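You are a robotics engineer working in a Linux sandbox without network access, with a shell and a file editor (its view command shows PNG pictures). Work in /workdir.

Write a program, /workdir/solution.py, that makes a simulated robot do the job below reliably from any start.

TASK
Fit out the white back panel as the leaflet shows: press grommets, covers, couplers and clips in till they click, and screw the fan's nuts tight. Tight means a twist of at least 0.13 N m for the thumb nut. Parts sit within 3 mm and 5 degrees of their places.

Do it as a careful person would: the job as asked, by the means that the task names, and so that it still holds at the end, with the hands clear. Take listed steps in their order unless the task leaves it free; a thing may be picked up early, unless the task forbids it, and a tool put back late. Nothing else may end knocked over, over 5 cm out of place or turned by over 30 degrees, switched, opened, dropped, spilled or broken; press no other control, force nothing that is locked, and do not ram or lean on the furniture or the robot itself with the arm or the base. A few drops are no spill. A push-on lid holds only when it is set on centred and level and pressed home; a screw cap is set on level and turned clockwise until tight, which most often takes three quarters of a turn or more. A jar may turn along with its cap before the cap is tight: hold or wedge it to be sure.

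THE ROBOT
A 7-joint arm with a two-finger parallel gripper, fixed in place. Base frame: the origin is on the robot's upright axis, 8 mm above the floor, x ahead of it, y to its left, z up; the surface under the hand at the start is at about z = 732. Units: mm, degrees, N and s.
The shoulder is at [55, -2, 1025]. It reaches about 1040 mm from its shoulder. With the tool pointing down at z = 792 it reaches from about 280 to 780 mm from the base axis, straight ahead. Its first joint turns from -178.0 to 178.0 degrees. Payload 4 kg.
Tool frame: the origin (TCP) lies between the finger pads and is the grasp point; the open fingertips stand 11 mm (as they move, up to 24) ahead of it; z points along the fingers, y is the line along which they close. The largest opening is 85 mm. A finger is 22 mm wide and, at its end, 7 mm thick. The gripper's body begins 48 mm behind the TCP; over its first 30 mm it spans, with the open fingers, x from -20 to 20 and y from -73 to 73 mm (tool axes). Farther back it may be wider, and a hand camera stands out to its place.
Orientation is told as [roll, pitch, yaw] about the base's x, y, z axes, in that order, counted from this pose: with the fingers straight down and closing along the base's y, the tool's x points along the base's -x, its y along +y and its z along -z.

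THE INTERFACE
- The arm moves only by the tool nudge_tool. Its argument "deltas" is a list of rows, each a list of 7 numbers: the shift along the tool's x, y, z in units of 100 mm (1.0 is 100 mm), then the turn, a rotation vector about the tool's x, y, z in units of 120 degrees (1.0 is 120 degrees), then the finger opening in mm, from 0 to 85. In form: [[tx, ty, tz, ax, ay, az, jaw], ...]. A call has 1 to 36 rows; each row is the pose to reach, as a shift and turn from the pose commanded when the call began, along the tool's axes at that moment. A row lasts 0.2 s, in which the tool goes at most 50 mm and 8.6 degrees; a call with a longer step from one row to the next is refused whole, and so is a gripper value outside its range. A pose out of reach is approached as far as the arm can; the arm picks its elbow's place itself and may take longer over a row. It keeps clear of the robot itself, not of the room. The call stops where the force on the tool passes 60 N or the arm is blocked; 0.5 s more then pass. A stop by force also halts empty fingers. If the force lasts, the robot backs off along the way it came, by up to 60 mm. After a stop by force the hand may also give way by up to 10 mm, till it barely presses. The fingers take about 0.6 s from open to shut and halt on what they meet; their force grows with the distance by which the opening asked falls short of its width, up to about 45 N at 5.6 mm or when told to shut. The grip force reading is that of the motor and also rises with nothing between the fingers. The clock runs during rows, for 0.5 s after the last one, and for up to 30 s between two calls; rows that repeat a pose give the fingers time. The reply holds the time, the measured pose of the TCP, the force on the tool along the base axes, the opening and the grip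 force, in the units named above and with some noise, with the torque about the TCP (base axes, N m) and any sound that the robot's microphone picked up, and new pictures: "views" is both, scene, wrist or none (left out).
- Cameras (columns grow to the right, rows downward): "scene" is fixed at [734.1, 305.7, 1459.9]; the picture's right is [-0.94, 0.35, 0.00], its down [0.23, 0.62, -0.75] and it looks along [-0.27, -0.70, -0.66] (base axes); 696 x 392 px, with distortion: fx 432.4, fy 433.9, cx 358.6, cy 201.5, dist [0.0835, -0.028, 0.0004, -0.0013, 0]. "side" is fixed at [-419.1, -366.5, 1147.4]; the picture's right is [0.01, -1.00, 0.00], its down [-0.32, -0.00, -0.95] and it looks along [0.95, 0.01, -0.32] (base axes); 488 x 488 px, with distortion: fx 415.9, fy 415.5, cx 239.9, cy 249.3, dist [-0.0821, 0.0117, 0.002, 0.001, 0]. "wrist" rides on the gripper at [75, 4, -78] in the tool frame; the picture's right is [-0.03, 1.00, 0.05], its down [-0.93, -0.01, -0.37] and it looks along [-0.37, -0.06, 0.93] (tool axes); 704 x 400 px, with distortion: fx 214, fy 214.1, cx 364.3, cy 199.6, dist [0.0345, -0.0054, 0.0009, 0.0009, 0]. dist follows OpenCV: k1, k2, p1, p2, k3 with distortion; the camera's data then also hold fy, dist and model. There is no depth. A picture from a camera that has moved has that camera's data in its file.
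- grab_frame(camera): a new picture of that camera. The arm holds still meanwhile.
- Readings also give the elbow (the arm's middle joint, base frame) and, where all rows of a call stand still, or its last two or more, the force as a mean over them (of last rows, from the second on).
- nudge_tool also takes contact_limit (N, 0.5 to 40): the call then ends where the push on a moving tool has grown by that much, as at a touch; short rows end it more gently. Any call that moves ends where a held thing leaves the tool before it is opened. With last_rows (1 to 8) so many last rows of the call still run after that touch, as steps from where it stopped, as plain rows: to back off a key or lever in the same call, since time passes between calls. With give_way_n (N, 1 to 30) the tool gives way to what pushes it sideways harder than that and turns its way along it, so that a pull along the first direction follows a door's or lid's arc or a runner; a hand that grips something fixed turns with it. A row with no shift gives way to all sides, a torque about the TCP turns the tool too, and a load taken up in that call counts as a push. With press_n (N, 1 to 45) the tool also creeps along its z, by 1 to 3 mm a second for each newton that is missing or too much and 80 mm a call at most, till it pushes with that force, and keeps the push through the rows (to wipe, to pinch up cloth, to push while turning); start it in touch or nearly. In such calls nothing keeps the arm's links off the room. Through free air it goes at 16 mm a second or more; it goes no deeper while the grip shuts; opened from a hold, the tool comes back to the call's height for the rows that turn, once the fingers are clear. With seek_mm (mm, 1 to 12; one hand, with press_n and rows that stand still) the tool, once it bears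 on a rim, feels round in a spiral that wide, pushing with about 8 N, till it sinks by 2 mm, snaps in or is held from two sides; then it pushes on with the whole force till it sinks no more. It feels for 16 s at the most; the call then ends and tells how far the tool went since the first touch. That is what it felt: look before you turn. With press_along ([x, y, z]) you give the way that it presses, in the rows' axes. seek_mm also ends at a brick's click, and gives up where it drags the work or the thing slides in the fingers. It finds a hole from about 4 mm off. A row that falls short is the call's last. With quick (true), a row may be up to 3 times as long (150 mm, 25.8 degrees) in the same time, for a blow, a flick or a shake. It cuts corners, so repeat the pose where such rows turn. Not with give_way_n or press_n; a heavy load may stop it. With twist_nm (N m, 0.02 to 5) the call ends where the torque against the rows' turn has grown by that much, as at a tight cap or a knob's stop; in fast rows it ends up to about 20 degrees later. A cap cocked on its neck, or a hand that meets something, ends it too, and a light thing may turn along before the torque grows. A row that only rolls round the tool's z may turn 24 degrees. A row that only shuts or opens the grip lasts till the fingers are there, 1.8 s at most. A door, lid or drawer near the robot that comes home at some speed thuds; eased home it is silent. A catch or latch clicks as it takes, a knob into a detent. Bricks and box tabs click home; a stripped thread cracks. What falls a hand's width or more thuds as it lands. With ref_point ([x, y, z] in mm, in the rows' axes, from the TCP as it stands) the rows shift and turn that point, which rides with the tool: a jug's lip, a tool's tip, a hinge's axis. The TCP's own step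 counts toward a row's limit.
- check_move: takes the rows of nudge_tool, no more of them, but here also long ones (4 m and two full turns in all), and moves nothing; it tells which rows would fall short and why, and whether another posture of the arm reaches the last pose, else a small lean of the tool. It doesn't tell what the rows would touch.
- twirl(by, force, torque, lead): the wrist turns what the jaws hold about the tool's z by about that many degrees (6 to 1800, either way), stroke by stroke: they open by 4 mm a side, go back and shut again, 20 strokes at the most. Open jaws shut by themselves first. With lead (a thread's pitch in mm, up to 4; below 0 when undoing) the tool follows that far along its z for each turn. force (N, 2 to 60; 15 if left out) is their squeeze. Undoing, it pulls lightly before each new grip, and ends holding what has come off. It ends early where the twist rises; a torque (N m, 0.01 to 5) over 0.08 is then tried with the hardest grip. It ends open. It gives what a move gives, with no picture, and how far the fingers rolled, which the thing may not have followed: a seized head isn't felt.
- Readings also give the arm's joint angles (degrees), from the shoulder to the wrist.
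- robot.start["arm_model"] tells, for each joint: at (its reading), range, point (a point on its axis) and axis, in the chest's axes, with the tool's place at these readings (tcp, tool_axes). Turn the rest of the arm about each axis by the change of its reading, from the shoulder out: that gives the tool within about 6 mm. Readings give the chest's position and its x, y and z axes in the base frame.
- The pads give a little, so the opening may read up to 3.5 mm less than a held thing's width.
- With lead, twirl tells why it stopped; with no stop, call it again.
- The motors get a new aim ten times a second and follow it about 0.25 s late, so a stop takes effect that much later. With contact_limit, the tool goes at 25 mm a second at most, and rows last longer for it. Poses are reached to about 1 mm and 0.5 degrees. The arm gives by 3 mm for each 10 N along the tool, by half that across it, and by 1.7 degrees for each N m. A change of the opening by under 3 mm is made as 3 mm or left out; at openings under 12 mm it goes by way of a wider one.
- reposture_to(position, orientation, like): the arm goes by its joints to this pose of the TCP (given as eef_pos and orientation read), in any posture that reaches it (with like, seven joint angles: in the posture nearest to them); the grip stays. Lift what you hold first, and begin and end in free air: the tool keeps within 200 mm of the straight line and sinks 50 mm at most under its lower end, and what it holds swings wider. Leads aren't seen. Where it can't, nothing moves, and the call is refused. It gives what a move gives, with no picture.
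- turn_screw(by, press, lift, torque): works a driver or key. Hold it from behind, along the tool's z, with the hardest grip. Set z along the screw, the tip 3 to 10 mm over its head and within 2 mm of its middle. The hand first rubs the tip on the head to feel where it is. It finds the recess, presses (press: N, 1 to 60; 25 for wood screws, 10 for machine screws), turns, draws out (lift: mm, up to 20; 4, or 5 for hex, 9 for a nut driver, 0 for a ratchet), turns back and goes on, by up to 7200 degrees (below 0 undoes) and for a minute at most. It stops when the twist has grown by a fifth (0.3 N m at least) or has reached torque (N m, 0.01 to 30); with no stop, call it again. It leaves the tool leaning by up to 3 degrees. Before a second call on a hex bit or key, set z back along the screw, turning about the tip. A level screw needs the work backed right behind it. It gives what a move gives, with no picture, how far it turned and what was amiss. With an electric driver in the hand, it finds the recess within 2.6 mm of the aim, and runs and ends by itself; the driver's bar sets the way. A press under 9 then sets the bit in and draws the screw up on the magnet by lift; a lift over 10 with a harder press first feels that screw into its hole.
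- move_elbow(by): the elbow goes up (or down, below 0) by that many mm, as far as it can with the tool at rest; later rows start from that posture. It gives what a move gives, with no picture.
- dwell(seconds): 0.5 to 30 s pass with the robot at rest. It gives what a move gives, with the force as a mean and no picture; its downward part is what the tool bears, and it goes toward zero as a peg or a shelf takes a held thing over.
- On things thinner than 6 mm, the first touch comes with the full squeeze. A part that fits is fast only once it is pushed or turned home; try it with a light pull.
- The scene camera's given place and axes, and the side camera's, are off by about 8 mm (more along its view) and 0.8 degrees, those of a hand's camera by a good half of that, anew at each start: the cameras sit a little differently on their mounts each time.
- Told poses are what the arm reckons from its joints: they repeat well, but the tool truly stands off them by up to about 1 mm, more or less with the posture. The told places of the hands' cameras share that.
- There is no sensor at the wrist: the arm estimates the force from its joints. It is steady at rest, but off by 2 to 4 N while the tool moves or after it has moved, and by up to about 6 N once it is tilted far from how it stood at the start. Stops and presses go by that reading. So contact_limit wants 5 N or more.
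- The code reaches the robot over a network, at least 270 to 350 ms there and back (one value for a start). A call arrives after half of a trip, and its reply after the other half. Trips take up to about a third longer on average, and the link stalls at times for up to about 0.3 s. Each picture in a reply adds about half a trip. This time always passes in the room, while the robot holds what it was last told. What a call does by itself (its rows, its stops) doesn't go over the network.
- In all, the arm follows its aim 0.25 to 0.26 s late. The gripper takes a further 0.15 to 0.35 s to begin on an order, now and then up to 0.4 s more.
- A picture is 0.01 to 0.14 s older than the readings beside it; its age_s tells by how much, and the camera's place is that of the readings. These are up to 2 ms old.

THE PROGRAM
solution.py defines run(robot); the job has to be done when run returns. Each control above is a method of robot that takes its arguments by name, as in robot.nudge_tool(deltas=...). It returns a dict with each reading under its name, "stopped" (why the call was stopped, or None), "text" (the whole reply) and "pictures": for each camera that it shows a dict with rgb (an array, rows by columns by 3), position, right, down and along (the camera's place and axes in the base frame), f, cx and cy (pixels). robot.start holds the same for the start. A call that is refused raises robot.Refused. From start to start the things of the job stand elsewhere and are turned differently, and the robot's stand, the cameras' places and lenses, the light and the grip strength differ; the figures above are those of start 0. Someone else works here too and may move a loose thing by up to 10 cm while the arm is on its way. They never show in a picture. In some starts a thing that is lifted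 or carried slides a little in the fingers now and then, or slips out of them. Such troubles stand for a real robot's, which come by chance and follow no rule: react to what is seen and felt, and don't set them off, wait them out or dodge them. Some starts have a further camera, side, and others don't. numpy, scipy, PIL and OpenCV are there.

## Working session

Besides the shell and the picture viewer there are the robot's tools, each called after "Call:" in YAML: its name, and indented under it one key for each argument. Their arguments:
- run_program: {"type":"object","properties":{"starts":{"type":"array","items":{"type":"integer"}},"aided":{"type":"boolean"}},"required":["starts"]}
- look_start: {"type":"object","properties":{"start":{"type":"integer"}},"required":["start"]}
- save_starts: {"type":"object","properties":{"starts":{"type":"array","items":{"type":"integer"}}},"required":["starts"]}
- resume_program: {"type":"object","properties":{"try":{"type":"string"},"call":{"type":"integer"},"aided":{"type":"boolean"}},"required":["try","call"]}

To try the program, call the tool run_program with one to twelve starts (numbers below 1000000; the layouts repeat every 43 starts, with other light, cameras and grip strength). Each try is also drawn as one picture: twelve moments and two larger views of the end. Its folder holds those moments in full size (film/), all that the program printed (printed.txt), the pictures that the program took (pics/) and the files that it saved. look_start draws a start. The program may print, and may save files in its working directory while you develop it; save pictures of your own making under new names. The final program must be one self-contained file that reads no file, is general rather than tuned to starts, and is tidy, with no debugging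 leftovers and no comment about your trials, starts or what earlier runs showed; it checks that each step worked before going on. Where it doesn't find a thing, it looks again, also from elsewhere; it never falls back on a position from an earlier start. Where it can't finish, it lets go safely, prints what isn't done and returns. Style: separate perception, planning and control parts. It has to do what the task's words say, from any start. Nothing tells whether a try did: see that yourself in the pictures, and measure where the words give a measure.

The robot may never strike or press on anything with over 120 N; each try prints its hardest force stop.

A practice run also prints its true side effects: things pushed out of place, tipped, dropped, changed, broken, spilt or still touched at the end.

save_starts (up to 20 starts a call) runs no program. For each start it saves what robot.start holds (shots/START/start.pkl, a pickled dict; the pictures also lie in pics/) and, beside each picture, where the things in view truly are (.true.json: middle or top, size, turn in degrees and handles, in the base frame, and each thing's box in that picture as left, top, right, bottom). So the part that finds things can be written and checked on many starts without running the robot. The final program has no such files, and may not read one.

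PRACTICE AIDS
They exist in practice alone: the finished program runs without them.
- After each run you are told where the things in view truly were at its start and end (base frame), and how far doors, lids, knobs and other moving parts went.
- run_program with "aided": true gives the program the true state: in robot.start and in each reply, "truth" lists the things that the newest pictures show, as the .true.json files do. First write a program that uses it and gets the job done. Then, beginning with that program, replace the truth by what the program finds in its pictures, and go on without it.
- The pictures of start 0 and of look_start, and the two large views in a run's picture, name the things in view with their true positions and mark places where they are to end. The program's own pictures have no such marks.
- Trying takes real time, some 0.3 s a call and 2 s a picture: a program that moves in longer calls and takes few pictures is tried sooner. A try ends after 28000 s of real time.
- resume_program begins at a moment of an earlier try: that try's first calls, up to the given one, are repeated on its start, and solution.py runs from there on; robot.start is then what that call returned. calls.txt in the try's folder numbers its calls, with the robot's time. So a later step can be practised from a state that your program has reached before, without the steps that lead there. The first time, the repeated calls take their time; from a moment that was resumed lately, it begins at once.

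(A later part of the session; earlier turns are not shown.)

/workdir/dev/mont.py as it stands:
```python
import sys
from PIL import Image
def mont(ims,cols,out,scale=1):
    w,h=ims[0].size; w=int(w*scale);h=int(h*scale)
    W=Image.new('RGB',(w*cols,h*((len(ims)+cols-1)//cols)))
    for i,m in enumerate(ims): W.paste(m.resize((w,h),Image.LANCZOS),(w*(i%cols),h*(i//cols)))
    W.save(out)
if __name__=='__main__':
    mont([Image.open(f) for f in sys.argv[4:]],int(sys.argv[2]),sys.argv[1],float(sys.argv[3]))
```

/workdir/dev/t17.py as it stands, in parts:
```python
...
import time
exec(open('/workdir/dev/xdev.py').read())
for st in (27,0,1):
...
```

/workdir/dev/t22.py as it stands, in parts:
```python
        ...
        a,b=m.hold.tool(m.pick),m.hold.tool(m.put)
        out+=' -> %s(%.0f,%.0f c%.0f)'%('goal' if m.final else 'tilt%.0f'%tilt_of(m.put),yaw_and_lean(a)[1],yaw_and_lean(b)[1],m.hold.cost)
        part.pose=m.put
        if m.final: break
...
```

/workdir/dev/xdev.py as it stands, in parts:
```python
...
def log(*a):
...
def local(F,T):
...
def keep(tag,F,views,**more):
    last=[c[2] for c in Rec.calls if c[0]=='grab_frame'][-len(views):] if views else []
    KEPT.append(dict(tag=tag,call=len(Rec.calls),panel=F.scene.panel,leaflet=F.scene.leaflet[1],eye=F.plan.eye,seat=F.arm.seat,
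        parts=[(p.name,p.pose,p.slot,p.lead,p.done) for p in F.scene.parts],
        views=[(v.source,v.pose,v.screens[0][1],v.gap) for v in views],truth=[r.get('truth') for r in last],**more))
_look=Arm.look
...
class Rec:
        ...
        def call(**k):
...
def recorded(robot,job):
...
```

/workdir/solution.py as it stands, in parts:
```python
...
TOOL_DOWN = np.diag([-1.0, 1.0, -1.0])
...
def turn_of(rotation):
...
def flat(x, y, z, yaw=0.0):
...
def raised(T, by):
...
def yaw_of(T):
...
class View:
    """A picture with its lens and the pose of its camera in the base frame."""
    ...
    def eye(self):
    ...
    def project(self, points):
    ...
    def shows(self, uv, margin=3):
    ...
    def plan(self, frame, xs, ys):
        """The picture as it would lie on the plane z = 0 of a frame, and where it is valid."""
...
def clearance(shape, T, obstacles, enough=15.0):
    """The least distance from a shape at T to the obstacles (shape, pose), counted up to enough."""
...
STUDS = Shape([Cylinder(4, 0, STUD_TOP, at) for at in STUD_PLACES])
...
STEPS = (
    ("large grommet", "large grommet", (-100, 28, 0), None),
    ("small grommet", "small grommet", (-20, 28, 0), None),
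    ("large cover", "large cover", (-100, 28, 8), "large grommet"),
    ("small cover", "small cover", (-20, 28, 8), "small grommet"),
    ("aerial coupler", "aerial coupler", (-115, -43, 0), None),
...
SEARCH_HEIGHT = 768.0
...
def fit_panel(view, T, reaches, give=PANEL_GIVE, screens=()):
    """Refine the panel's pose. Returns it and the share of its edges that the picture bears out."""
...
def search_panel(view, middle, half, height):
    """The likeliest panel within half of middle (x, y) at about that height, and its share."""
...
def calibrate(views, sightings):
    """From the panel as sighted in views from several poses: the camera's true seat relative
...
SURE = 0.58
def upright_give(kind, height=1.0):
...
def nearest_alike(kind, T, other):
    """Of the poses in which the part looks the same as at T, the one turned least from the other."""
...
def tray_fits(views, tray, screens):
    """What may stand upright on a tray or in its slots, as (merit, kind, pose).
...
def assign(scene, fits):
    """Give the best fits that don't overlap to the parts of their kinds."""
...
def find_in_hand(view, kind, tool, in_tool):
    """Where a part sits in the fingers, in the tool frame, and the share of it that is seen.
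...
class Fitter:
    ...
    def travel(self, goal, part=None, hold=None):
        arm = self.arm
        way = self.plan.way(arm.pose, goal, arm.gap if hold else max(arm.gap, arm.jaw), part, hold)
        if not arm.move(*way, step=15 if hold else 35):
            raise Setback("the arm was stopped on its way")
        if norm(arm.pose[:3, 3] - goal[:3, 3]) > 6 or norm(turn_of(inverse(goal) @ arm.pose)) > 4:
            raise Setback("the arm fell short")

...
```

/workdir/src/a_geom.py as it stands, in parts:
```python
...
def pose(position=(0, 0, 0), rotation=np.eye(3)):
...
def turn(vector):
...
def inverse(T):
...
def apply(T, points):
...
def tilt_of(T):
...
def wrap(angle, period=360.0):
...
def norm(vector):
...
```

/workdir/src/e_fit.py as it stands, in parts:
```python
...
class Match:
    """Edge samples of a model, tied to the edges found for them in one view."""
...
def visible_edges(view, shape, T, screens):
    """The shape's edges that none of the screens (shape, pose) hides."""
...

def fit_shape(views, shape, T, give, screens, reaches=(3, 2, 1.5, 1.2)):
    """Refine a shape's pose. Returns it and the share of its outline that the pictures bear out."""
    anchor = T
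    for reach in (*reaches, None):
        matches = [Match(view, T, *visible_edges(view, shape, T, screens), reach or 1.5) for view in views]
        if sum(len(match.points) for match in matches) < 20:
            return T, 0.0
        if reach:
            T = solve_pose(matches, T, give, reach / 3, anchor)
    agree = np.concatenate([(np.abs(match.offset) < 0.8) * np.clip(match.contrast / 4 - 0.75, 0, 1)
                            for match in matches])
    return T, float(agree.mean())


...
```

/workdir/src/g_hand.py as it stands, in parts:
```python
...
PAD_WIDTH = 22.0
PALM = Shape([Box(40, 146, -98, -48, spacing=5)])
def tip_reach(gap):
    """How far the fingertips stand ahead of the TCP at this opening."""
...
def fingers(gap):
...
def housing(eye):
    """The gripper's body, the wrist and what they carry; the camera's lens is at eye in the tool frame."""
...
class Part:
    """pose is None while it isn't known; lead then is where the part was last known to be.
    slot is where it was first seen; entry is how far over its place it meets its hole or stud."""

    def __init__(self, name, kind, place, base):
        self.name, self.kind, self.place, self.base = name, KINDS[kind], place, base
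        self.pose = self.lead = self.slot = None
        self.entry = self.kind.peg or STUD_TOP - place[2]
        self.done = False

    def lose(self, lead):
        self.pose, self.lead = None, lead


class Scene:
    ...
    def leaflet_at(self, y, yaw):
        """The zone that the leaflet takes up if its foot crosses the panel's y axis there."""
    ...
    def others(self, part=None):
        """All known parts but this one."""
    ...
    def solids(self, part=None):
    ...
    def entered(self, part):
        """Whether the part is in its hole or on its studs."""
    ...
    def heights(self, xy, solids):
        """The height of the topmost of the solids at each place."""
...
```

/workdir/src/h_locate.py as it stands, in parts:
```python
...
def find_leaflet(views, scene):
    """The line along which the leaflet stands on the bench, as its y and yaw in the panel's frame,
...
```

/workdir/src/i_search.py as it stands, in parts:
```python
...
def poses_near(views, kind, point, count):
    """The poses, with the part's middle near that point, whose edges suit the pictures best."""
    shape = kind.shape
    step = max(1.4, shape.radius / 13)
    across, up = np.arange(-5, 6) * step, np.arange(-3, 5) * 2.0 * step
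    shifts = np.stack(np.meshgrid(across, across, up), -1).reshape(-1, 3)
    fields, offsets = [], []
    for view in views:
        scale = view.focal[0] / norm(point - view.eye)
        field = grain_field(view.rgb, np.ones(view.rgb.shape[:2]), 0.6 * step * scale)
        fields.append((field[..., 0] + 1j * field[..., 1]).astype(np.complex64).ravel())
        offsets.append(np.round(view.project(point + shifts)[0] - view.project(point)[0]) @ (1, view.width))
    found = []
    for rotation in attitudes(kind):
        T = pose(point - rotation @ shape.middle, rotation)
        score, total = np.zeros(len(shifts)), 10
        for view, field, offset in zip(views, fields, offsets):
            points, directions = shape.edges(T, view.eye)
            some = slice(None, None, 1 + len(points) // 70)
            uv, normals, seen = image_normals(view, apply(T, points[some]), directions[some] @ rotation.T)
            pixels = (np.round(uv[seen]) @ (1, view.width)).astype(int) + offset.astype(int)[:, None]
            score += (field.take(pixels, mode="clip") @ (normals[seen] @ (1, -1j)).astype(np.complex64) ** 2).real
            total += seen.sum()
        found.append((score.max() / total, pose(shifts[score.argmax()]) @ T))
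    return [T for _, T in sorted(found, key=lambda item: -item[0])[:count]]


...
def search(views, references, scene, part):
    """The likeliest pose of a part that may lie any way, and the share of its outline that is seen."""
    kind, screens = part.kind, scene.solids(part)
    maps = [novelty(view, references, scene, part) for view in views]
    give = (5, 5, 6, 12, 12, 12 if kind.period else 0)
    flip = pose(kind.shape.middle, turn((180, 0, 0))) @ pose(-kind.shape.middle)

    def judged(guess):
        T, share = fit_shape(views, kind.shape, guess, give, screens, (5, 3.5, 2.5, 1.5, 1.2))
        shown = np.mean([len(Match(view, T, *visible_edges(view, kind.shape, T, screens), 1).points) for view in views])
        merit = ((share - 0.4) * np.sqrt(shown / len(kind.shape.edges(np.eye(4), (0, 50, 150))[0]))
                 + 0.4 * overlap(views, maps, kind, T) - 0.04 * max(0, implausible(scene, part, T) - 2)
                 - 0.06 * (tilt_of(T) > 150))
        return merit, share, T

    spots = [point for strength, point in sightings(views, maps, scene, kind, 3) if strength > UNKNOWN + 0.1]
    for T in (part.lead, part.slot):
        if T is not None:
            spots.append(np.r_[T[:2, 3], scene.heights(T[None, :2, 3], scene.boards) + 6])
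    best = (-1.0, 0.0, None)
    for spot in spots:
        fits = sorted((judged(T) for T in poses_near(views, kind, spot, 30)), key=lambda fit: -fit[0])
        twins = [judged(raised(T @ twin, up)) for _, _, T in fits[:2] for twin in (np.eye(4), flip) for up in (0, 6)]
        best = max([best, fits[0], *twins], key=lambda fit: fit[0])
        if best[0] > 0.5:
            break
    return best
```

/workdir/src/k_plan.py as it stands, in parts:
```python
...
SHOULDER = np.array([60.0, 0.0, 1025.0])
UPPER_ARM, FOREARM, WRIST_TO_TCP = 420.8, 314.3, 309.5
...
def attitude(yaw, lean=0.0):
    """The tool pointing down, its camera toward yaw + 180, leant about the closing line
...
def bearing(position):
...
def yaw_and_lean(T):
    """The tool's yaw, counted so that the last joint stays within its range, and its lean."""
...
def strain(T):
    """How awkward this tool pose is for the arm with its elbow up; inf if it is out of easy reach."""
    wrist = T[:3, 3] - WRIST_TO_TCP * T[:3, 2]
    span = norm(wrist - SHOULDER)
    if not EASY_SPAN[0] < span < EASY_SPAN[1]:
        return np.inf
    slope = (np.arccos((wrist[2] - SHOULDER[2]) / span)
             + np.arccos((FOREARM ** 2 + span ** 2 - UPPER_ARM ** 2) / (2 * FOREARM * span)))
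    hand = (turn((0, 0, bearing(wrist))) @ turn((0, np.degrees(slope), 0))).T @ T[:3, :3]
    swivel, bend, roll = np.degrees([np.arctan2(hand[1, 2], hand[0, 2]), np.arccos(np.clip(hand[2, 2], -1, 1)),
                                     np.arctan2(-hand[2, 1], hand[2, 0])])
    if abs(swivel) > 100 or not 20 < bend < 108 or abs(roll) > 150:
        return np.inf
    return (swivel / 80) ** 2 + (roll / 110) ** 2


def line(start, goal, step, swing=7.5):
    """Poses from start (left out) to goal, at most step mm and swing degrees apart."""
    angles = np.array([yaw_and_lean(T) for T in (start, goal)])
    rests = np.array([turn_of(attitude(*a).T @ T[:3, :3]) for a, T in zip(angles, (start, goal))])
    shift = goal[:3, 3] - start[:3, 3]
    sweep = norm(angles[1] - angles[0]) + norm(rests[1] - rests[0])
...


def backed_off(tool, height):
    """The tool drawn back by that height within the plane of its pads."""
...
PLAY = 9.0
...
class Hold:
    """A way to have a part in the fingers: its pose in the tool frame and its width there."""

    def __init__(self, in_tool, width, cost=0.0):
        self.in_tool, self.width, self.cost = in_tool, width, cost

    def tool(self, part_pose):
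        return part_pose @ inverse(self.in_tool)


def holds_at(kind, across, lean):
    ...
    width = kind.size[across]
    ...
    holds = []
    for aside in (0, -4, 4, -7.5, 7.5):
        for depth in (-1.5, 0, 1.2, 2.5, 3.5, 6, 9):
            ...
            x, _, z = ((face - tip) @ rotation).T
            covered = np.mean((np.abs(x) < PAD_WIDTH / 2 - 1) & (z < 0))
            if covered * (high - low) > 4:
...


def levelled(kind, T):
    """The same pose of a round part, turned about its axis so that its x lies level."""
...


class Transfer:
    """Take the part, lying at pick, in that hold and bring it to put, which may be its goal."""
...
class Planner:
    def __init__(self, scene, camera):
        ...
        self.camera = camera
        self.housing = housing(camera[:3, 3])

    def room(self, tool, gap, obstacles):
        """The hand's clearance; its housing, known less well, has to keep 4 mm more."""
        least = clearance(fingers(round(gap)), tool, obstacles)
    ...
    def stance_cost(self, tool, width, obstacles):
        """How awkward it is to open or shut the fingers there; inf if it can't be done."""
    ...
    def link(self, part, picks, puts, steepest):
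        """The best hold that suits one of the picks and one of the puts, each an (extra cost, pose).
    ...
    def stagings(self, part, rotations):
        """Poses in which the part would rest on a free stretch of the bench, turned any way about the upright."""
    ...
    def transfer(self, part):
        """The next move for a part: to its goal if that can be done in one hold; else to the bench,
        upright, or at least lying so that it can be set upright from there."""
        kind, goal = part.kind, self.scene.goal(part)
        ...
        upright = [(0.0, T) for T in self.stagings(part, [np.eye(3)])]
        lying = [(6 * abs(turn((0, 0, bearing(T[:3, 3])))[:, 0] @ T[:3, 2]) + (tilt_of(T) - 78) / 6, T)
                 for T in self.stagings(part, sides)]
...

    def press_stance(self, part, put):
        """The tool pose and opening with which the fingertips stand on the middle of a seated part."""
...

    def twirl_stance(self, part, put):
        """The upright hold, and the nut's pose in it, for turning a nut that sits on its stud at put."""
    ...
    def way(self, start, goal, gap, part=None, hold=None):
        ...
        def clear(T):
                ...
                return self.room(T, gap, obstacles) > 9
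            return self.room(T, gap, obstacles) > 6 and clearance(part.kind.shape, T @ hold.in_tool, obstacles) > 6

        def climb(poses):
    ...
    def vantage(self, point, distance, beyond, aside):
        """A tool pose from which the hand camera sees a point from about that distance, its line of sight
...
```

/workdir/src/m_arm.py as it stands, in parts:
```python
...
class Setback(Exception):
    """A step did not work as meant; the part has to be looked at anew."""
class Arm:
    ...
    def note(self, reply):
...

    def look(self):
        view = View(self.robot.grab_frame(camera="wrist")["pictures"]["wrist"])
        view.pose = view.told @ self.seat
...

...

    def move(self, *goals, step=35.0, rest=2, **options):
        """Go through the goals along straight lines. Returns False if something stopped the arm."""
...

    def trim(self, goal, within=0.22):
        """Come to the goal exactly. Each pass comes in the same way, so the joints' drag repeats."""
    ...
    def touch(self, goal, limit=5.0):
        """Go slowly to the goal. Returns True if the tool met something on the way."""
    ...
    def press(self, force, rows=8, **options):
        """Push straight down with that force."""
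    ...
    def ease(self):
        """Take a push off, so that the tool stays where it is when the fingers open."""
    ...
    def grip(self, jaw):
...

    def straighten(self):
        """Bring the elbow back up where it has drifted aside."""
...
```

```bash
cd /workdir/dev && cat > t23.py <<'E'
from common import *
def ang(T):
    wrist = T[:3, 3] - WRIST_TO_TCP * T[:3, 2]
    span = norm(wrist - SHOULDER)
    if not 270<span<714: return '      -     '
    slope = (np.arccos((wrist[2] - SHOULDER[2]) / span) + np.arccos((FOREARM ** 2 + span ** 2 - UPPER_ARM ** 2) / (2 * FOREARM * span)))
    hand = (turn((0, 0, bearing(wrist))) @ turn((0, np.degrees(slope), 0))).T @ T[:3, :3]
    return '%4.0f%3.0f%5.0f'%tuple(np.degrees([np.arctan2(hand[1, 2], hand[0, 2]), np.arccos(np.clip(hand[2, 2], -1, 1)), np.arctan2(-hand[2, 1], hand[2, 0])]))
for r in (320,380,450,520,600):
    for lean in (50,30):
        print(r,'%3d'%lean,' |'.join(ang(pose((60+r,0,735),attitude(180+y,lean))) for y in range(0,181,20)))
E
python3 t23.py; grep -h '] wild' ../runs/010_start{3,5,7,8,11,12,13}/log.txt | sed 's/np.float64//g' | python3 -c "
import sys,re
for l in sys.stdin:
    f=[float(x) for x in re.findall(r'-?\d+\.?\d*',l)]
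    if f[2]>0 or f[3]>2: print(round(f[2]),f[3],f[4],[round(x) for x in f[5:]],end=' ; ')"
```

```text
320  50       -      |      -      |      -      |  86 48  162 |  59 51 -179 |  41 59 -169 |  28 68 -167 |  18 76 -169 |   9 81 -174 |   0 83 -180
320  30       -      |      -      |      -      |  99 30  170 |  65 32 -171 |  42 38 -163 |  28 46 -163 |  17 52 -167 |   8 56 -173 |   0 57 -180
380  50       -      |      -      |      -      |  86 50  174 |  59 54 -169 |  41 65 -162 |  29 76 -161 |  19 85 -165 |   9 92 -172 |   0 94 -180
380  30       -      |      -      | 125 32  173 |  87 30 -170 |  57 35 -157 |  38 44 -154 |  26 53 -157 |  16 60 -163 |   8 64 -171 |   0 66 -180
450  50       -      |      -      | 117 54  169 |  83 50 -172 |  58 59 -159 |  41 71 -154 |  30 85 -155 |  20 97 -160 |  10106 -169 |   0110 -180
450  30 -180 31 -180 | 149 29 -179 | 111 27 -166 |  74 31 -150 |  50 40 -143 |  35 51 -145 |  24 61 -150 |  15 70 -159 |   8 75 -169 |   0 77 -180
520  50 -180 65 -180 | 149 58  174 | 114 49 -177 |  80 51 -159 |  56 63 -148 |  41 79 -145 |  31 96 -146 |      -      |      -      |      -     
520  30 -180 19  180 | 136 20 -162 |  92 24 -142 |  61 34 -132 |  43 46 -131 |  32 59 -136 |  23 71 -144 |  15 81 -155 |   8 88 -167 |   0 91 -180
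600  50 -180 49  180 | 145 46 -176 | 107 44 -161 |  74 52 -144 |  53 69 -136 |  42 89 -132 |      -      |      -      |      -      |      -     
600  30 -180  7  180 | 102 13 -126 |  68 25 -114 |  50 39 -115 |  38 54 -120 |  29 70 -128 |  22 86 -137 |      -      |      -      |      -     
45 0.22 0.05 [28, 59, 52, 97, -3, 19, -68] ; 60 0.58 0.2 [1, 74, 60, 97, 18, 9, -99] ; 45 1.07 0.41 [27, 68, 68, 101, -31, 30, -54] ; 45 0.6 0.31 [-3, 74, 79, 88, -32, 54, -66] ; 45 0.3 0.27 [-128, 67, -61, 94, 14, 40, 80] ; 45 1.01 0.17 [-123, 68, -66, 104, 31, 26, 55] ; 45 0.28 0.18 [-118, 78, -66, 73, 34, 37, 54] ; 45 0.77 0.25 [-26, 56, 40, 90, 20, 40, -101] ; 45 0.91 0.38 [5, 62, 46, 84, 7, 28, -78] ; 45 0.79 0.13 [-78, 64, -53, 99, 22, 11, 50] ; 45 0.42 0.18 [-8, 53, 46, 107, -12, -1, -43] ; 45 1.57 0.13 [-108, 54, -43, 98, -23, 13, 83] ; 60 0.63 0.18 [-81, 80, -65, 90, 24, 10, 59] ; 60 1.26 0.31 [35, 75, 62, 82, 1, 54, -100] ; 45 0.65 0.24 [-12, 57, 55, 99, -17, 15, -47] ; 45 0.7 0.46 [-102, 53, -33, 95, -35, 33, 110] ; 45 0.52 0.12 [-63, 57, -36, 93, -36, 20, 102] ; 45 0.42 0.37 [-90, 47, -10, 98, -59, 44, 128] ; 45 0.74 0.27 [-79, 58, -47, 99, -11, 14, 78] ; 45 1.59 0.37 [-91, 56, -50, 112, -18, 0, 80] ; 45 0.67 0.05 [-13, 56, 60, 102, -40, 14, -22] ; 
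```

```bash
cd /workdir && python3 - <<'E'
s=open('src/k_plan.py').read()
a=s.index('    if abs(swivel) > 100'); b=s.index('def line(')
s=s[:a]+'''    if abs(swivel) < 100 and 20 < bend < 108 and abs(roll) < 150:
        return (swivel / 80) ** 2 + (roll / 110) ** 2
    sideways = abs(wrap(yaw_and_lean(T)[0] - bearing(T[:3, 3]) - 180))
    return 4 + abs(sideways - 75) / 40 if bend < 108 and sideways < 105 else np.inf


'''+s[b:]
s=s.replace('''    """How awkward this tool pose is for the arm with its elbow up; inf if it is out of easy reach."""''',
'''    """How awkward this tool pose is for the arm: under 4 if it can keep its elbow up, inf if out of reach."""''')
s=s.replace("for aside in (0, -4, 4, -7.5, 7.5):","for aside in (0, -4, 4, -7, 7, -9, 9):")
s=s.replace("(np.abs(x) < PAD_WIDTH / 2 - 1)","(np.abs(x) < PAD_WIDTH / 2 - 0.7)")
s=s.replace('''    """A way to have a part in the fingers: its pose in the tool frame and its width there."""

    def __init__(self, in_tool, width, cost=0.0):
        self.in_tool, self.width, self.cost = in_tool, width, cost
''','''    """A way to have a part in the fingers: its pose in the tool frame and its width there.
    In a rough hold the part turns as the fingers shut, so that neither is sure."""

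    def __init__(self, in_tool, width, cost=0.0, rough=False):
        self.in_tool, self.width, self.cost, self.rough = in_tool, width, cost, rough
''')
s=s.replace('''def levelled(''','''def rough_holds(kind, T):
    """Holds that take a part from above, across its whole outline, however it lies; the firmest first."""
    middle, holds = apply(T, kind.shape.middle), []
    for yaw, lean in product(range(0, 360, 10), (0, 18, -18)):
        rotation = attitude(yaw, lean)
        across = (apply(T, kind.shape.hull) - middle) @ rotation[:, 1]
        width = np.ptp(across)
        for aside, depth in product((0, -4, 4, -8, 8), (5, 2.5, 0, -2.5)):
            tip = middle + rotation @ (aside, across.min() + width / 2, depth)
            tool = pose(tip - tip_reach(width) * rotation[:, 2], rotation)
            cost = width / 6 + abs(aside) / 3 + abs(lean) / 9 + (5 - depth) / 2 + strain(tool)
            holds.append(Hold(inverse(tool) @ T, width, cost, rough=True))
    return sorted((hold for hold in holds if hold.cost < np.inf), key=lambda hold: hold.cost)


def levelled(''')
a=s.index('        lying = [('); b=s.index('    def press_stance(')
s=s[:a]+'''        lying = [(6 * abs(turn((0, 0, bearing(T[:3, 3])))[:, 0] @ T[:3, 2] + 0.2) + (tilt_of(T) - 78) / 6, T)
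                 for T in self.stagings(part, sides)]
        other_cost, *other = self.link(part, picks, upright, 180)
        if min(cost, other_cost) < np.inf:
            return Transfer(*move, True) if cost < other_cost + 6 else Transfer(*other, False)
        cost, *move = self.link(part, picks, lying, 180)
        if cost < np.inf:
            return Transfer(*move, False)
        obstacles = self.scene.obstacles(part)
        for hold in rough_holds(kind, part.pose):
            if self.stance_cost(hold.tool(part.pose), hold.width, obstacles) < np.inf:
                put = self.aside(part, hold, part.pose[:3, :3])
                if put is not None:
                    return Transfer(hold, part.pose, put, False)
        return None

'''+s[b:]
s=s.replace('''        upright, or at least lying so that it can be set upright from there."""''','''        upright, or lying so that it can be set upright from there, or at least as it is."""''')
open('src/k_plan.py','w').write(s)
E
cd dev && sed -i "s/'goal' if m.final else 'tilt%.0f'%tilt_of(m.put)/'goal' if m.final else ('rough' if m.hold.rough else 'tilt')+'%.0f'%tilt_of(m.put)/; s/        part.pose=m.put$/        part.pose=m.put\n        if 70<tilt_of(m.put)<80 and part.kind.period: R=turn(12*np.cross(UP,m.put[:3,2])\/np.sin(np.radians(78)))@m.put[:3,:3]; part.pose=pose((*m.put[:2,3],S.panel[2,3]+BENCH_LEVEL-(part.kind.shape.hull@R[2]).min()),R)/" t22.py; export OMP_NUM_THREADS=1; (python3 t22.py 3 6 7 13 > o1.txt 2>&1 & python3 t22.py 8 11 12 > o2.txt 2>&1; wait); cat o1.txt o2.txt | sed 's/  */ /g'
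```

```text
3 large cover [-178. 16. -11.] tilt 51 nv 3 -> goal(-25,26 c3) 2s
3 aerial coupler [-179. -18. -18.] tilt 70 nv 3 -> rough70(0,0 c5) -> goal(-37,33 c4) 10s
3 clip 3 [179. -73. -17.] tilt 88 nv 3 -> rough88(0,-0 c5) -> tilt0(-48,40 c3) -> goal(0,0 c1) 10s
3 fan [209. 28. 3.] tilt 179 nv 3 -> tilt78(59,-42 c4) -> tilt0(-50,40 c3) -> goal(0,0 c2) 4s
3 nut 1 [281. 18. -4.] tilt 90 nv 3 -> tilt78(-0,-12 c0) -> goal(-45,33 c5) 3s
6 large cover [-189. 25. -13.] tilt 40 nv 3 -> goal(-40,0 c2) 0s
6 clip 1 [256. -95. -5.] tilt 91 nv 3 -> rough91(-0,-0 c5) -> tilt78(1,-12 c2) -> goal(57,-33 c6) 18s
6 clip 2 [186. -72. -17.] tilt 88 nv 3 -> rough88(0,-0 c5) -> tilt0(-26,62 c1) -> goal(0,0 c1) 14s
6 nut 1 [293. 21. -8.] tilt 48 nv 3 -> goal(21,-26 c7) 2s
7 large grommet [-182. 28. -7.] tilt 66 nv 3 -> tilt0(-19,47 c0) -> goal(0,0 c1) 1s
7 large cover [-260. -10. 1.] tilt 26 nv 3 -> goal(-7,19 c3) 0s
7 clip 1 [244. -53. -5.] tilt 90 nv 3 -> tilt0(-28,62 c6) -> goal(0,0 c1) 7s
7 clip 2 [176. -87. -17.] tilt 90 nv 3 -> rough90(0,-0 c5) -> tilt0(-43,47 c2) -> goal(0,0 c1) 8s
7 clip 3 [184. -76. -17.] tilt 90 nv 3 -> rough90(-0,0 c5) -> tilt0(50,-40 c3) -> goal(0,0 c1) 21s
13 small grommet [ -18. -157. -20.] tilt 177 nv 3 -> tilt78(63,-42 c3) -> goal(-45,33 c3) 4s
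13 small cover [-187. -53. -17.] tilt 24 nv 3 -> goal(-24,0 c2) 0s
13 network coupler [-165. -195. -18.] tilt 92 nv 3 -> tilt0(-30,62 c2) -> goal(0,0 c1) 1s
13 clip 1 [ 28. -141. -21.] tilt 88 nv 3 -> goal(62,-26 c5) 1s
13 clip 2 [ 301. -108. -1.] tilt 89 nv 3 -> goal(63,-26 c3) 0s
13 fan [99. 31. 18.] tilt 52 nv 3 -> goal(32,-19 c3) 0s
13 nut 1 [125. -3. 4.] tilt 46 nv 3 -> goal(-25,19 c6) 10s
13 nut 2 [130. 54. 4.] tilt 47 nv 3 -> tilt78(15,-16 c3) -> goal(-45,33 c5) 25s
8 large grommet [-183. 35. -6.] tilt 66 nv 3 -> goal(59,-7 c2) 1s
8 large cover [-332. -21. -6.] tilt 23 nv 3 -> goal(23,0 c1) 0s
8 clip 2 [181. -18. -17.] tilt 91 nv 3 -> rough91(-0,0 c4) -> tilt0(-29,62 c2) -> goal(0,0 c1) 7s
8 fan [187. 40. -3.] tilt 150 nv 3 -> tilt90(-0,60 c3) -> tilt0(-50,40 c3) -> goal(0,0 c2) 2s
11 small grommet [-182. 15. -6.] tilt 62 nv 3 -> tilt0(1,62 c1) -> goal(0,0 c1) 9s
11 network coupler [-270. -185. -19.] tilt 90 nv 3 -> goal(57,-33 c6) 1s
11 clip 1 [ 35. -129. -22.] tilt 90 nv 3 -> tilt0(-28,62 c4) -> goal(0,0 c1) 2s
11 fan [242. 26. 3.] tilt 180 nv 3 -> tilt78(50,-52 c4) -> tilt0(-50,40 c3) -> goal(0,0 c2) 4s
11 nut 1 [116. -16. 8.] tilt 89 nv 3 -> tilt78(-9,2 c0) -> goal(-45,33 c5) 3s
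12 large grommet [-325. 60. -5.] tilt 26 nv 3 -> goal(-7,19 c3) 0s
12 video coupler [-34. -13. 8.] tilt 78 nv 3 -> tilt0(-16,62 c5) -> goal(0,0 c1) 3s
12 clip 1 [ 168. -190. -11.] tilt 178 nv 3 -> tilt78(-40,62 c3) -> goal(57,-33 c3) 2s
12 clip 2 [263. -59. -1.] tilt 89 nv 3 -> tilt0(-27,62 c1) -> goal(0,0 c1) 1s
12 nut 1 [298. -61. -8.] tilt 48 nv 3 -> goal(-35,13 c2) 0s
```

```bash
cd /workdir && python3 - <<'E'
s=open('src/m_arm.py').read()
a=s.index('    def look(self)'); b=s.index('    def move(')
s=s[:a]+'''    def call(self, control, **arguments):
        try:
            return getattr(self.robot, control)(**arguments)
        except self.robot.Refused as refusal:
            raise Setback(f"{control} was refused: {refusal}") from refusal

    def look(self):
        view = View(self.call("grab_frame", camera="wrist")["pictures"]["wrist"])
        view.pose = view.told @ self.seat
        view.screens = [(fingers(round(self.gap)), self.pose), (PALM, self.pose)]
        return view

    def run(self, poses, **options):
        """Go through the poses, one a row. The rows count from the pose as it reads now."""
        back = inverse(self.pose)
        rows = [[*map(float, (back @ T)[:3, 3] / 100), *map(float, turn_of(back @ T) / 120), float(self.jaw)]
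                for T in poses]
        return self.note(self.call("nudge_tool", deltas=rows, views="none", **options))

'''+s[b:]
a=s.index('    def straighten(')
s=s[:a]+'''    def twirl(self, **arguments):
        """Turn what is between the fingers. Returns why that ended early, if it did."""
        reply = self.note(self.call("twirl", **arguments))
        self.jaw = self.gap
        return reply["stopped"] or ""

    def straighten(self, perch):
        """Bring the elbow back up. A wrist that has turned over is set right by way of the perch, in free air."""
        _, _, elbow, _, swivel, bend, _ = self.reply["joint angles"]
        if abs(swivel) > 75 or bend < 0:
            self.move(raised(self.pose, max(0.0, perch[2, 3] - self.pose[2, 3])))
            angles = Rotation.from_matrix(perch[:3, :3] @ TOOL_DOWN).as_euler("xyz", degrees=True)
            self.note(self.call("reposture_to", position=perch[:3, 3].tolist(), orientation=angles.tolist(),
                                like=[float(bearing(perch[:3, 3])), 25, 0, 90, 0, 65, 0]))
        elif abs(elbow) > 20:
            self.note(self.call("move_elbow", by=200))
'''
open('src/m_arm.py','w').write(s)

s=open('src/k_plan.py').read()
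s=s.replace('''            return self.room(T, gap, obstacles) > 6 and clearance(part.kind.shape, T @ hold.in_tool, obstacles) > 6
''','''            return (self.room(T, gap, obstacles) > 6
                    and clearance(part.kind.shape, T @ hold.in_tool, obstacles) > (14 if hold.rough else 6))
''')
s=s.replace('''        self.housing = housing(camera[:3, 3])
''','''        self.housing = housing(camera[:3, 3])
        place = apply(scene.panel, (0, -60, 240))
        self.perch = pose(place, attitude(bearing(place) + 180))
''')
open('src/k_plan.py','w').write(s)

s=open('src/i_search.py').read()
s=s.replace('''    """The likeliest pose of a part that may lie any way, and the share of its outline that is seen."""''',
'''    """The merit of the likeliest pose of a part that may lie any way, and that pose."""''')
s=s.replace('''    give = (5, 5, 6, 12, 12, 12 if kind.period else 0)
''','')
s=s.replace('''    def judged(guess):
''','''    def judged(guess, tilt=12):
        give = (5, 5, 6, tilt, tilt, 12 if kind.period else 0)
''')
s=s.replace("        return merit, share, T\n","        return merit + 0.04 * (tilt == 0), T\n")
s=s.replace("    best = (-1.0, 0.0, None)\n","    best = (-1.0, None)\n")
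s=s.replace('''        twins = [judged(raised(T @ twin, up)) for _, _, T in fits[:2] for twin in (np.eye(4), flip) for up in (0, 6)]
        best = max([best, fits[0], *twins], key=lambda fit: fit[0])
''','''        fits += [judged(raised(T @ twin, up)) for _, T in fits[:2] for twin in (np.eye(4), flip) for up in (0, 6)]
        T = max(fits, key=lambda fit: fit[0])[1]
        if tilt_of(T) < 8:
            fits.append(judged(flat(*T[:3, 3], yaw_of(T)), tilt=0))
        best = max([best, *fits], key=lambda fit: fit[0])
''')
open('src/i_search.py','w').write(s)
E
cat > src/p_job.py <<'E'


# ======================================================================================
# Control 2: getting to know the bench and where the parts are
# ======================================================================================

LOOKS = ((24, 0), (-4, -26), (-4, 26))
PANEL_STANCES = ((0, 90, -90, 0), (-20, 90, 0, -18), (-30, 90, 0, 18), (-10, 90, 0, 0), (0, 90, 90, 0))
HUNTING_SPOTS = tuple(product((-270, 0, 270), (110, -20, -160)))


class Surveyor:
    def __init__(self, arm):
        self.arm = arm
        self.scene = self.plan = None
        self.references = []

    def panel_sightings(self):
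        """Rough poses of the panel: first from the pictures at the start, then from looking round."""
        arm = self.arm
        views = [View(picture) for picture in arm.robot.start["pictures"].values()]
        for heading in (-45, -90, 0, 45, 90, None):
            fits = [search_panel(view, (200, -100), 700, SEARCH_HEIGHT) for view in views]
            yield from (flat(*T[:3, 3], yaw_of(T)) for T, share in sorted(fits, key=lambda fit: -fit[1]) if share > 0.3)
            if heading is not None:
                goal = pose(apply(flat(*SHOULDER, heading), (460, 0, 40)), attitude(heading + 180, 18))
                arm.move(raised(arm.pose, goal[2, 3] - arm.pose[2, 3]), goal)
                views = [arm.look(), View(arm.call("grab_frame", camera="scene")["pictures"]["scene"])]

    def measure_panel(self, panel):
        """Look at the panel from several sides. Returns whether that gave its pose and the camera's seat."""
        arm = self.arm

        def over(y, z, yaw, lean):
            return pose(apply(panel, (0, y, z)), attitude(yaw_of(panel) + 270 + yaw, lean))

        arm.move(over(-30, 275, -90, 0), over(-30, 170, -90, 0))
        views = [arm.look()]
        T, share = search_panel(views[0], panel[:2, 3], 60, panel[2, 3])
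        if share < 0.5:
            return False
        panel, sighted = flat(*T[:3, 3], yaw_of(T)), []
        for stance in PANEL_STANCES:
            arm.move(over(*stance))
            views.append(arm.look())
            T, share = fit_panel(views[-1], panel, (20, 14, 9, 5, 3, 2, 1.5))
            if share > 0.7:
                sighted.append((views[-1], T))
        if len(sighted) < 4:
            return False
        seat, T, misfit = calibrate(*zip(*sighted))
        log("calib", len(sighted), seat[:3, 3], turn_of(seat), T[:3, 3], turn_of(T), misfit, views[0].focal)
        if misfit > 0.6:
            return False
        for view in views:
            view.pose = view.told @ seat
        arm.seat, self.references = seat, views
        self.scene = Scene(flat(*T[:3, 3], yaw_of(T)))
        self.plan = Planner(self.scene, inverse(arm.pose) @ views[-1].pose)
        return True

    def survey(self):
        """Find the panel, the leaflet and the parts on the trays."""
        if not any(self.measure_panel(panel) for panel in self.panel_sightings()):
            raise Setback("the panel can't be found")
        scene, fits = self.scene, []
        foot = find_leaflet(self.references, scene)
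        if foot is not None:
            scene.leaflet = scene.leaflet_at(*foot)
        for tray in scene.trays[::-1]:
            views = [view for y in (25, -60) for view in self.examine(apply(tray, (0, y, 0)), 175, [(12, 0)])]
            fits += tray_fits(views, tray, scene.boards)
            self.references += views
        assign(scene, fits)
        log("survey", foot, [part.name for part in scene.parts if part.pose is None])
        for view in self.references:
            view.screens += [(STUDS, scene.panel), *scene.others()]

    def travel(self, goal, part=None, hold=None):
        arm = self.arm
        way = self.plan.way(arm.pose, goal, arm.gap if hold else max(arm.gap, arm.jaw), part, hold)
        if not arm.move(*way, step=15 if hold else 35):
            raise Setback(arm.reply["stopped"])
        if norm(arm.pose[:3, 3] - goal[:3, 3]) > 6 or norm(turn_of(inverse(goal) @ arm.pose)) > 4:
            raise Setback("the arm fell short")

    def examine(self, point, distance, looks=LOOKS):
        """Pictures of a point from several sides."""
        views = []
        for look in looks:
            tool = self.plan.vantage(point, distance, *look)
            if tool is not None:
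                self.arm.straighten(self.plan.perch)
                self.arm.jaw = 85.0
                self.travel(tool)
                views.append(self.arm.look())
        return views

    def review(self, views, around):
        """Check the loose parts near a point against these views; those that aren't there count as lost."""
        for part in self.scene.parts:
            if not part.done and part.pose is not None and norm(part.pose[:3, 3] - around) < 110:
                shape, screens = part.kind.shape, self.scene.solids(part)
                if sum(edges_in_view(view, shape, part.pose, screens) for view in views) > 120:
                    share = fit_shape(views, shape, part.pose, upright_give(part.kind), screens)[1]
                    if share < 0.35:
                        log("REVIEW lost", part.name, share)
                        part.lose(part.pose)

    def confirm(self, part):
        """Take a close look at a part where it is thought to be; it counts as lost if it isn't there."""
        around, shape = part.pose[:3, 3], part.kind.shape
        views = self.examine(around, 145, LOOKS[1:])
        T, share = fit_shape(views, shape, part.pose, upright_give(part.kind), self.scene.solids(part))
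        log("confirm", part.name, local(self, T), share)
        if share > SURE:
            part.pose = T
        else:
            part.lose(part.pose)
        self.review(views, around)

    def hunt(self, part):
        """Look for a lost part, from where it was last known outward. Returns whether it was found."""
        scene = self.scene
        places = [apply(scene.panel, (*spot, 0))[:2] for spot in HUNTING_SPOTS]
        if part.lead is not None:
            places = sorted([part.lead[:2, 3], *places], key=lambda place: norm(place - part.lead[:2, 3]))
        for place in places:
            spot, distance = np.r_[place, scene.heights(place[None], scene.boards) + 8], 165
            for _ in range(3):
                views = self.examine(spot, distance)
                merit, T = search(views, self.references, scene, part) if len(views) > 1 else (0.0, None)
                log("  hunt", part.name, local(self, pose(spot))[:3], len(views), merit, local(self, T) if merit > 0 else "")
                keep("hunt", self, views, name=part.name)
                if merit < 0.2:
                    break
                middle = apply(T, part.kind.shape.middle)
                if norm(middle - spot) < 45 and merit > (0.5 if distance > 150 else 0.33):
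                    part.pose = nearest_alike(part.kind, T, scene.goal(part))
                    self.review(views, middle)
                    return True
                spot, distance = middle, 135
        return False

    def locate(self, part):
        """Make sure of where this part is, and of where any lost ones are, since they may be in the way."""
        if part.pose is not None:
            self.confirm(part)
        for lost in (part, *self.scene.parts):
            if lost.pose is None and (lost is part or not lost.missed):
                lost.missed = not self.hunt(lost)
        if part.pose is None:
            raise Setback("it can't be found")
E
cat > src/q_job.py <<'E'


# ======================================================================================
# Control 3: fitting the parts
# ======================================================================================

TRIES = 9
SNAP_ZONE = 2.8
SEATED = 1.4
PRESS_FORCES = (20, 32, 45, 45)
HARDEST_PRESS = 54.0
NUT_BORE = 6.4
NUT_PITCH = 0.7
NUT_TORQUE = 0.2


class Fitter(Surveyor):
    def __init__(self, arm):
        super().__init__(arm)
        self.hold = None
        self.snaps = 0

    # ---- taking and releasing ----

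    def straddle(self, part, hold, at):
        """Bring the open fingers down on both sides of a part. Returns its pose as seen on the way."""
        arm, shape = self.arm, part.kind.shape
        arm.jaw = hold.width + PLAY
        tips = apply(hold.tool(at), fingers(round(arm.jaw)).hull)[:, 2].min()
        above = apply(at, shape.hull)[:, 2].max() - tips + 2.5
        self.travel(backed_off(hold.tool(at), above + 10))
        seen, share = fit_shape([arm.look()], shape, at, (1, 1, 0.3, 0, 0, 0), self.scene.solids(part))
        log("  straddle", local(self, at), "yaw/lean %.0f %.0f" % yaw_and_lean(hold.tool(at)), "hover", share, seen[:3, 3] - at[:3, 3], arm.reply["joint angles"])
        if share > SURE and tilt_of(at) < 10:
            at = seen
        tool = hold.tool(at)
        arm.trim(backed_off(tool, above), 0.5)
        if arm.touch(tool, 8) and arm.pose[2, 3] - tool[2, 3] > 2:
            raise Setback("the fingers met something")
        return at

    def pick(self, part, move):
        arm, hold = self.arm, move.hold
        at = self.straddle(part, hold, move.pick)
        arm.grip(0)
        log("  shut", arm.gap, hold.width, (inverse(arm.pose) @ at)[:3, 3] - hold.in_tool[:3, 3], arm.force)
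        if arm.gap < 4 or (abs(arm.gap - hold.width) > 2.5 and not hold.rough):
            raise Setback("the fingers did not shut on it")
        x, _, z = (inverse(arm.pose) @ at)[:3, 3]
        self.hold = Hold(pose((x, hold.in_tool[1, 3], z), hold.in_tool[:3, :3]), arm.gap, rough=hold.rough)
        arm.move(backed_off(arm.pose, max(part.kind.peg, part.entry * self.scene.entered(part)) + 3), step=3, rest=0)
        self.check_hold()
        self.snaps = arm.snaps

    def check_hold(self):
        if self.arm.gap < (3 if self.hold.rough else self.hold.width - 3):
            raise Setback("it left the fingers")

    def let_go(self, part):
        arm = self.arm
        arm.ease()
        part.pose, self.hold = arm.pose @ self.hold.in_tool, None
        arm.grip(arm.gap + PLAY)
        tips = apply(arm.pose, fingers(round(arm.gap)).hull)[:, 2].min()
        arm.move(backed_off(arm.pose, max(apply(part.pose, part.kind.shape.hull)[:, 2].max() - tips, 0) + 8), step=5)

    def set_down(self, part, put):
        """Put the part down by touch: at put, or straight below the hand if that is None."""
        if put is not None:
            self.travel(raised(self.hold.tool(put), 22 if self.hold.rough else 10), part, self.hold)
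        self.arm.touch(raised(self.arm.pose, -80), 6)
        log("  set down", local(self, self.arm.pose @ self.hold.in_tool), self.arm.gap, self.arm.force)
        self.let_go(part)
        part.lose(part.pose)

    # ---- putting a part in ----

    def line_up(self, part, put):
        """Over the part's place, look at how it sits in the fingers and at the panel.
        Returns its goal as it is seen from there."""
        arm, kind = self.arm, part.kind
        for _ in range(3):
            self.travel(raised(self.hold.tool(put), part.entry + 8), part, self.hold)
            self.check_hold()
            view, before = arm.look(), self.hold.in_tool
            in_tool, share = find_in_hand(view, kind, arm.pose, before)
            log("  inhand", share, in_tool[:3, 3] - before[:3, 3], turn_of(in_tool[:3, :3] @ before[:3, :3].T), arm.reply["joint angles"])
            if share < SURE - 0.13:
                raise Setback("it has turned in the fingers")
            tipped = norm(turn_of(inverse(before) @ in_tool)) > 3
            self.hold = Hold(pose(in_tool[:3, 3], (in_tool if tipped else before)[:3, :3]), self.hold.width)
            if self.plan.stance_cost(raised(self.hold.tool(put), 3), self.hold.width, self.scene.obstacles(part)) == np.inf:
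                raise Setback("it can't be put in as it is held")
            if not tipped:
                break
        screens = [*self.scene.others(part), (kind.shape, arm.pose @ self.hold.in_tool)]
        panel, share = fit_panel(view, self.scene.panel, (4, 2, 1.5), (3, 3, 1, 0.2, 0.2, 1), screens)
        seen = panel @ inverse(self.scene.panel) @ put
        log("  panel", share, (inverse(put) @ seen)[:3, 3], turn_of(inverse(put) @ seen))
        return flat(*seen[:3, 3], yaw_of(seen)) if share > 0.7 else put

    def lower(self, part, tool):
        """Lower the part into its hole or over its studs, feeling round where it catches.
        tool is the pose at which it would be seated. Returns how far over that it comes to rest."""
        arm = self.arm
        rest = SNAP_ZONE if part.kind.peg else part.entry - NUT_BORE + 1.2 if part.kind.name == "nut" else SEATED
        arm.move(raised(tool, part.entry + 6.5), rest=0)
        arm.trim(raised(tool, part.entry + 2.5))
        for _ in range(3):
            self.check_hold()
            arm.touch(raised(tool, -1))
            caught = arm.pose[2, 3] - tool[2, 3]
            log("  touch h=%.1f" % caught, arm.pose[:2, 3] - tool[:2, 3], arm.force)
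            self.check_hold()
            if caught < rest:
                break
            arm.press(9, rows=3, seek_mm=2.5)
            arm.ease()
            log("  seek h=%.1f" % (arm.pose[2, 3] - tool[2, 3]), arm.pose[:2, 3] - tool[:2, 3], arm.force)
            if not rest < arm.pose[2, 3] - tool[2, 3] < caught - 1.5:
                break
            tool = pose((*(arm.pose[:2, 3] - tool[:2, 3]), 0)) @ tool
        self.check_hold()
        return arm.pose[2, 3] - tool[2, 3]

    def insert(self, part, put):
        """Bring the held part into its place and let go of it. Returns that place as it was seen."""
        for _ in range(3):
            seen = self.line_up(part, put)
            height = self.lower(part, self.hold.tool(seen))
            if height < min(part.entry - 3.5, 7) or self.arm.snaps > self.snaps:
                self.let_go(part)
                part.pose = raised(seen, min(max(height, 0), part.entry - 3.5))
                return seen
            self.arm.move(raised(self.arm.pose, part.entry + 8 - height), step=4)
        raise Setback("it does not go in")

    # ---- fastening ----

    def rest_on(self, part, put):
        """Set the fingertips on a part in its place. Returns the tool's pose for the part being fully seated."""
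        arm = self.arm
        tool, arm.jaw = self.plan.press_stance(part, put)
        if tool is None:
            raise Setback("the fingertips can't be set on it")
        self.travel(raised(tool, 14))
        arm.touch(raised(tool, -4))
        log("  rest h=%.1f" % (arm.pose[2, 3] - tool[2, 3]), arm.gap, "lean %.0f" % yaw_and_lean(tool)[1], arm.pose[:2, 3] - tool[:2, 3], arm.force)
        if arm.pose[2, 3] - tool[2, 3] < -3:
            raise Setback("it is not in its place")
        return tool

    def press_home(self, part, put):
        """Press a part down with the fingertips: one with a peg until it clicks, another until it lies flat."""
        arm = self.arm
        tool = self.rest_on(part, put)
        limit = SNAP_ZONE if part.kind.peg else SEATED
        if arm.pose[2, 3] - tool[2, 3] > limit:
            arm.press(10)
            arm.ease()
            if arm.pose[2, 3] - tool[2, 3] > limit:
                raise Setback("it is stuck above its seat")
        if part.kind.peg:
            for force in PRESS_FORCES:
                if arm.snaps == self.snaps:
                    arm.press(force, rows=10)
                    log("  press", force, "h=%.1f" % (arm.pose[2, 3] - tool[2, 3]), arm.pose[:2, 3] - tool[:2, 3], arm.force, arm.gap, arm.reply.get("heard"), arm.reply["stopped"])
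            arm.ease()
            log("  eased h=%.1f" % (arm.pose[2, 3] - tool[2, 3]), arm.force)
            if arm.snaps == self.snaps:
                raise Setback("it does not click")
        arm.move(raised(arm.pose, 12), step=5)

    def tighten(self, part, put):
        """Turn a nut down its stud until it is tight, and feel that it has come down on the guard."""
        arm = self.arm
        hold, at = self.plan.twirl_stance(part, raised(put, np.clip(part.pose[2, 3] - put[2, 3], 0, 4)))
        if at is None:
            raise Setback("the fingers can't get round it")
        at = self.straddle(part, hold, at)
        arm.grip(0)
        if abs(arm.gap - hold.width) > 2.5:
            raise Setback("the fingers did not shut on it")
        arm.press(5, rows=5)
        for _ in range(5):
            ending = arm.twirl(by=1800, force=15, torque=NUT_TORQUE, lead=NUT_PITCH)
            log("  twirl h=%.1f" % (arm.pose[2, 3] - hold.tool(put)[2, 3]), arm.pose[:2, 3] - hold.tool(at)[:2, 3], {k: arm.reply.get(k) for k in ("stopped", "fingers rolled", "heard", "torque", "joint angles")})
            if ending:
                break
        arm.move(raised(arm.pose, 22), step=5)
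        if "torque asked for" not in ending:
            raise Setback("it does not get tight")
        arm.straighten(self.plan.perch)
        tool = self.rest_on(part, put)
        if arm.pose[2, 3] - tool[2, 3] > SEATED + 0.4:
            raise Setback("it has jammed above the guard")
        arm.move(raised(arm.pose, 12), step=5)

    # ---- the whole job ----

    def recover(self, part):
        """After a setback: put down what is still held, free the hand and count the part as lost."""
        arm = self.arm
        if self.hold is not None and arm.gap > 3:
            self.hold.rough = True
            try:
                self.set_down(part, self.plan.aside(part, self.hold, (arm.pose @ self.hold.in_tool)[:3, :3]))
            except Setback:
                if self.hold is not None and arm.gap > 3:
                    self.set_down(part, None)
        if self.hold is not None:
            part.pose, self.hold = arm.pose @ self.hold.in_tool, None
        elif arm.jaw == 0 and arm.gap > 3:
            arm.grip(arm.gap + PLAY)
        if part.pose is not None:
            part.lose(part.pose)
        arm.move(backed_off(arm.pose, 45), step=8)

    def fit(self, part):
        """Bring a part into its place and fasten it, beginning anew from wherever a setback leaves it."""
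        redo = False
        for _ in range(TRIES):
            try:
                self.locate(part)
                put = self.scene.goal(part) @ nearest_alike(part.kind, np.eye(4), inverse(self.scene.goal(part)) @ part.pose)
                if redo or not self.scene.entered(part):
                    redo = False
                    move = self.plan.transfer(part)
                    if move is None:
                        raise Setback("no hold on it can be reached")
                    log("pick", part.name, "goal" if move.final else "stage tilt %.0f" % tilt_of(move.put), "rough" * move.hold.rough, "cost %.1f" % move.hold.cost)
                    self.arm.straighten(self.plan.perch)
                    self.pick(part, move)
                    if not move.final:
                        self.set_down(part, move.put)
                        continue
                    put = self.insert(part, move.put)
                if part.kind.name == "nut":
                    self.tighten(part, put)
                else:
                    redo = True
                    self.press_home(part, put)
                part.pose, part.done = put, True
                return
            except Setback as setback:
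                print(f"{part.name}: {setback}")
                log("SETBACK", part.name, str(setback)[:70], local(self, self.arm.pose), self.arm.gap, self.arm.reply["joint angles"])
                if part.missed:
                    return
                self.recover(part)

    def work(self):
        self.survey()
        for part in self.scene.parts:
            if all(other.done for other in self.scene.parts if other.name == part.base):
                self.fit(part)

    def leave(self):
        """Open the hand and take it well clear."""
        arm = self.arm
        if arm.gap > 3:
            arm.grip(arm.gap + PLAY)
        if self.plan is not None:
            arm.move(raised(arm.pose, max(0.0, self.plan.perch[2, 3] - 80 - arm.pose[2, 3])), step=20)
        arm.grip(85)
E
cat > src/z_run.py <<'E'


def run(robot):
    fitter = Fitter(Arm(robot))
    try:
        fitter.work()
    except Setback as setback:
        print(f"Stopping: {setback}")
    fitter.leave()
    done = [part.name for part in fitter.scene.parts if part.done] if fitter.scene else []
    left = [name for name, *_ in STEPS if name not in done]
    print("Not done: " + ", ".join(left) if left else "All parts are fitted.")
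E
python3 - <<'E'
s=open('/workdir/src/g_hand.py').read()
s=s.replace("        self.done = False\n","        self.done = self.missed = False\n")
s=s.replace('''    slot is where it was first seen;''','''    missed is set when a hunt for it has failed; slot is where it was first seen;''')
open('/workdir/src/g_hand.py','w').write(s)
s=open('/workdir/src/e_fit.py').read()
s=s.replace('''def fit_shape(''','''def edges_in_view(view, shape, T, screens):
    uv, covered = view.project(apply(T, visible_edges(view, shape, T, screens)[0]))
    return int(np.sum(covered & view.shows(uv)))


def fit_shape(''')
open('/workdir/src/e_fit.py','w').write(s)
s=open('/workdir/src/i_search.py').read()
s=s.replace("[len(Match(view, T, *visible_edges(view, kind.shape, T, screens), 1).points) for view in views]","[edges_in_view(view, kind.shape, T, screens) for view in views]")
open('/workdir/src/i_search.py','w').write(s)
s=open('/workdir/dev/xdev.py').read()
s=s.replace("eye=F.plan.eye","camera=F.plan.camera")
s=s.replace("views=[(v.source","refs=[(v.source,v.pose,v.screens[0][1],v.gap) for v in F.references],views=[(v.source")
open('/workdir/dev/xdev.py','w').write(s)
E
cat > dev/xfull.py <<'E'
_run=run
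def run(robot): recorded(robot,_run)
E
dev/build.sh src/z_run.py dev/xdev.py dev/xfull.py; python3 -m pyflakes solution.py 2>&1 | head
```

```text
python3.13: No module named pyflakes
```

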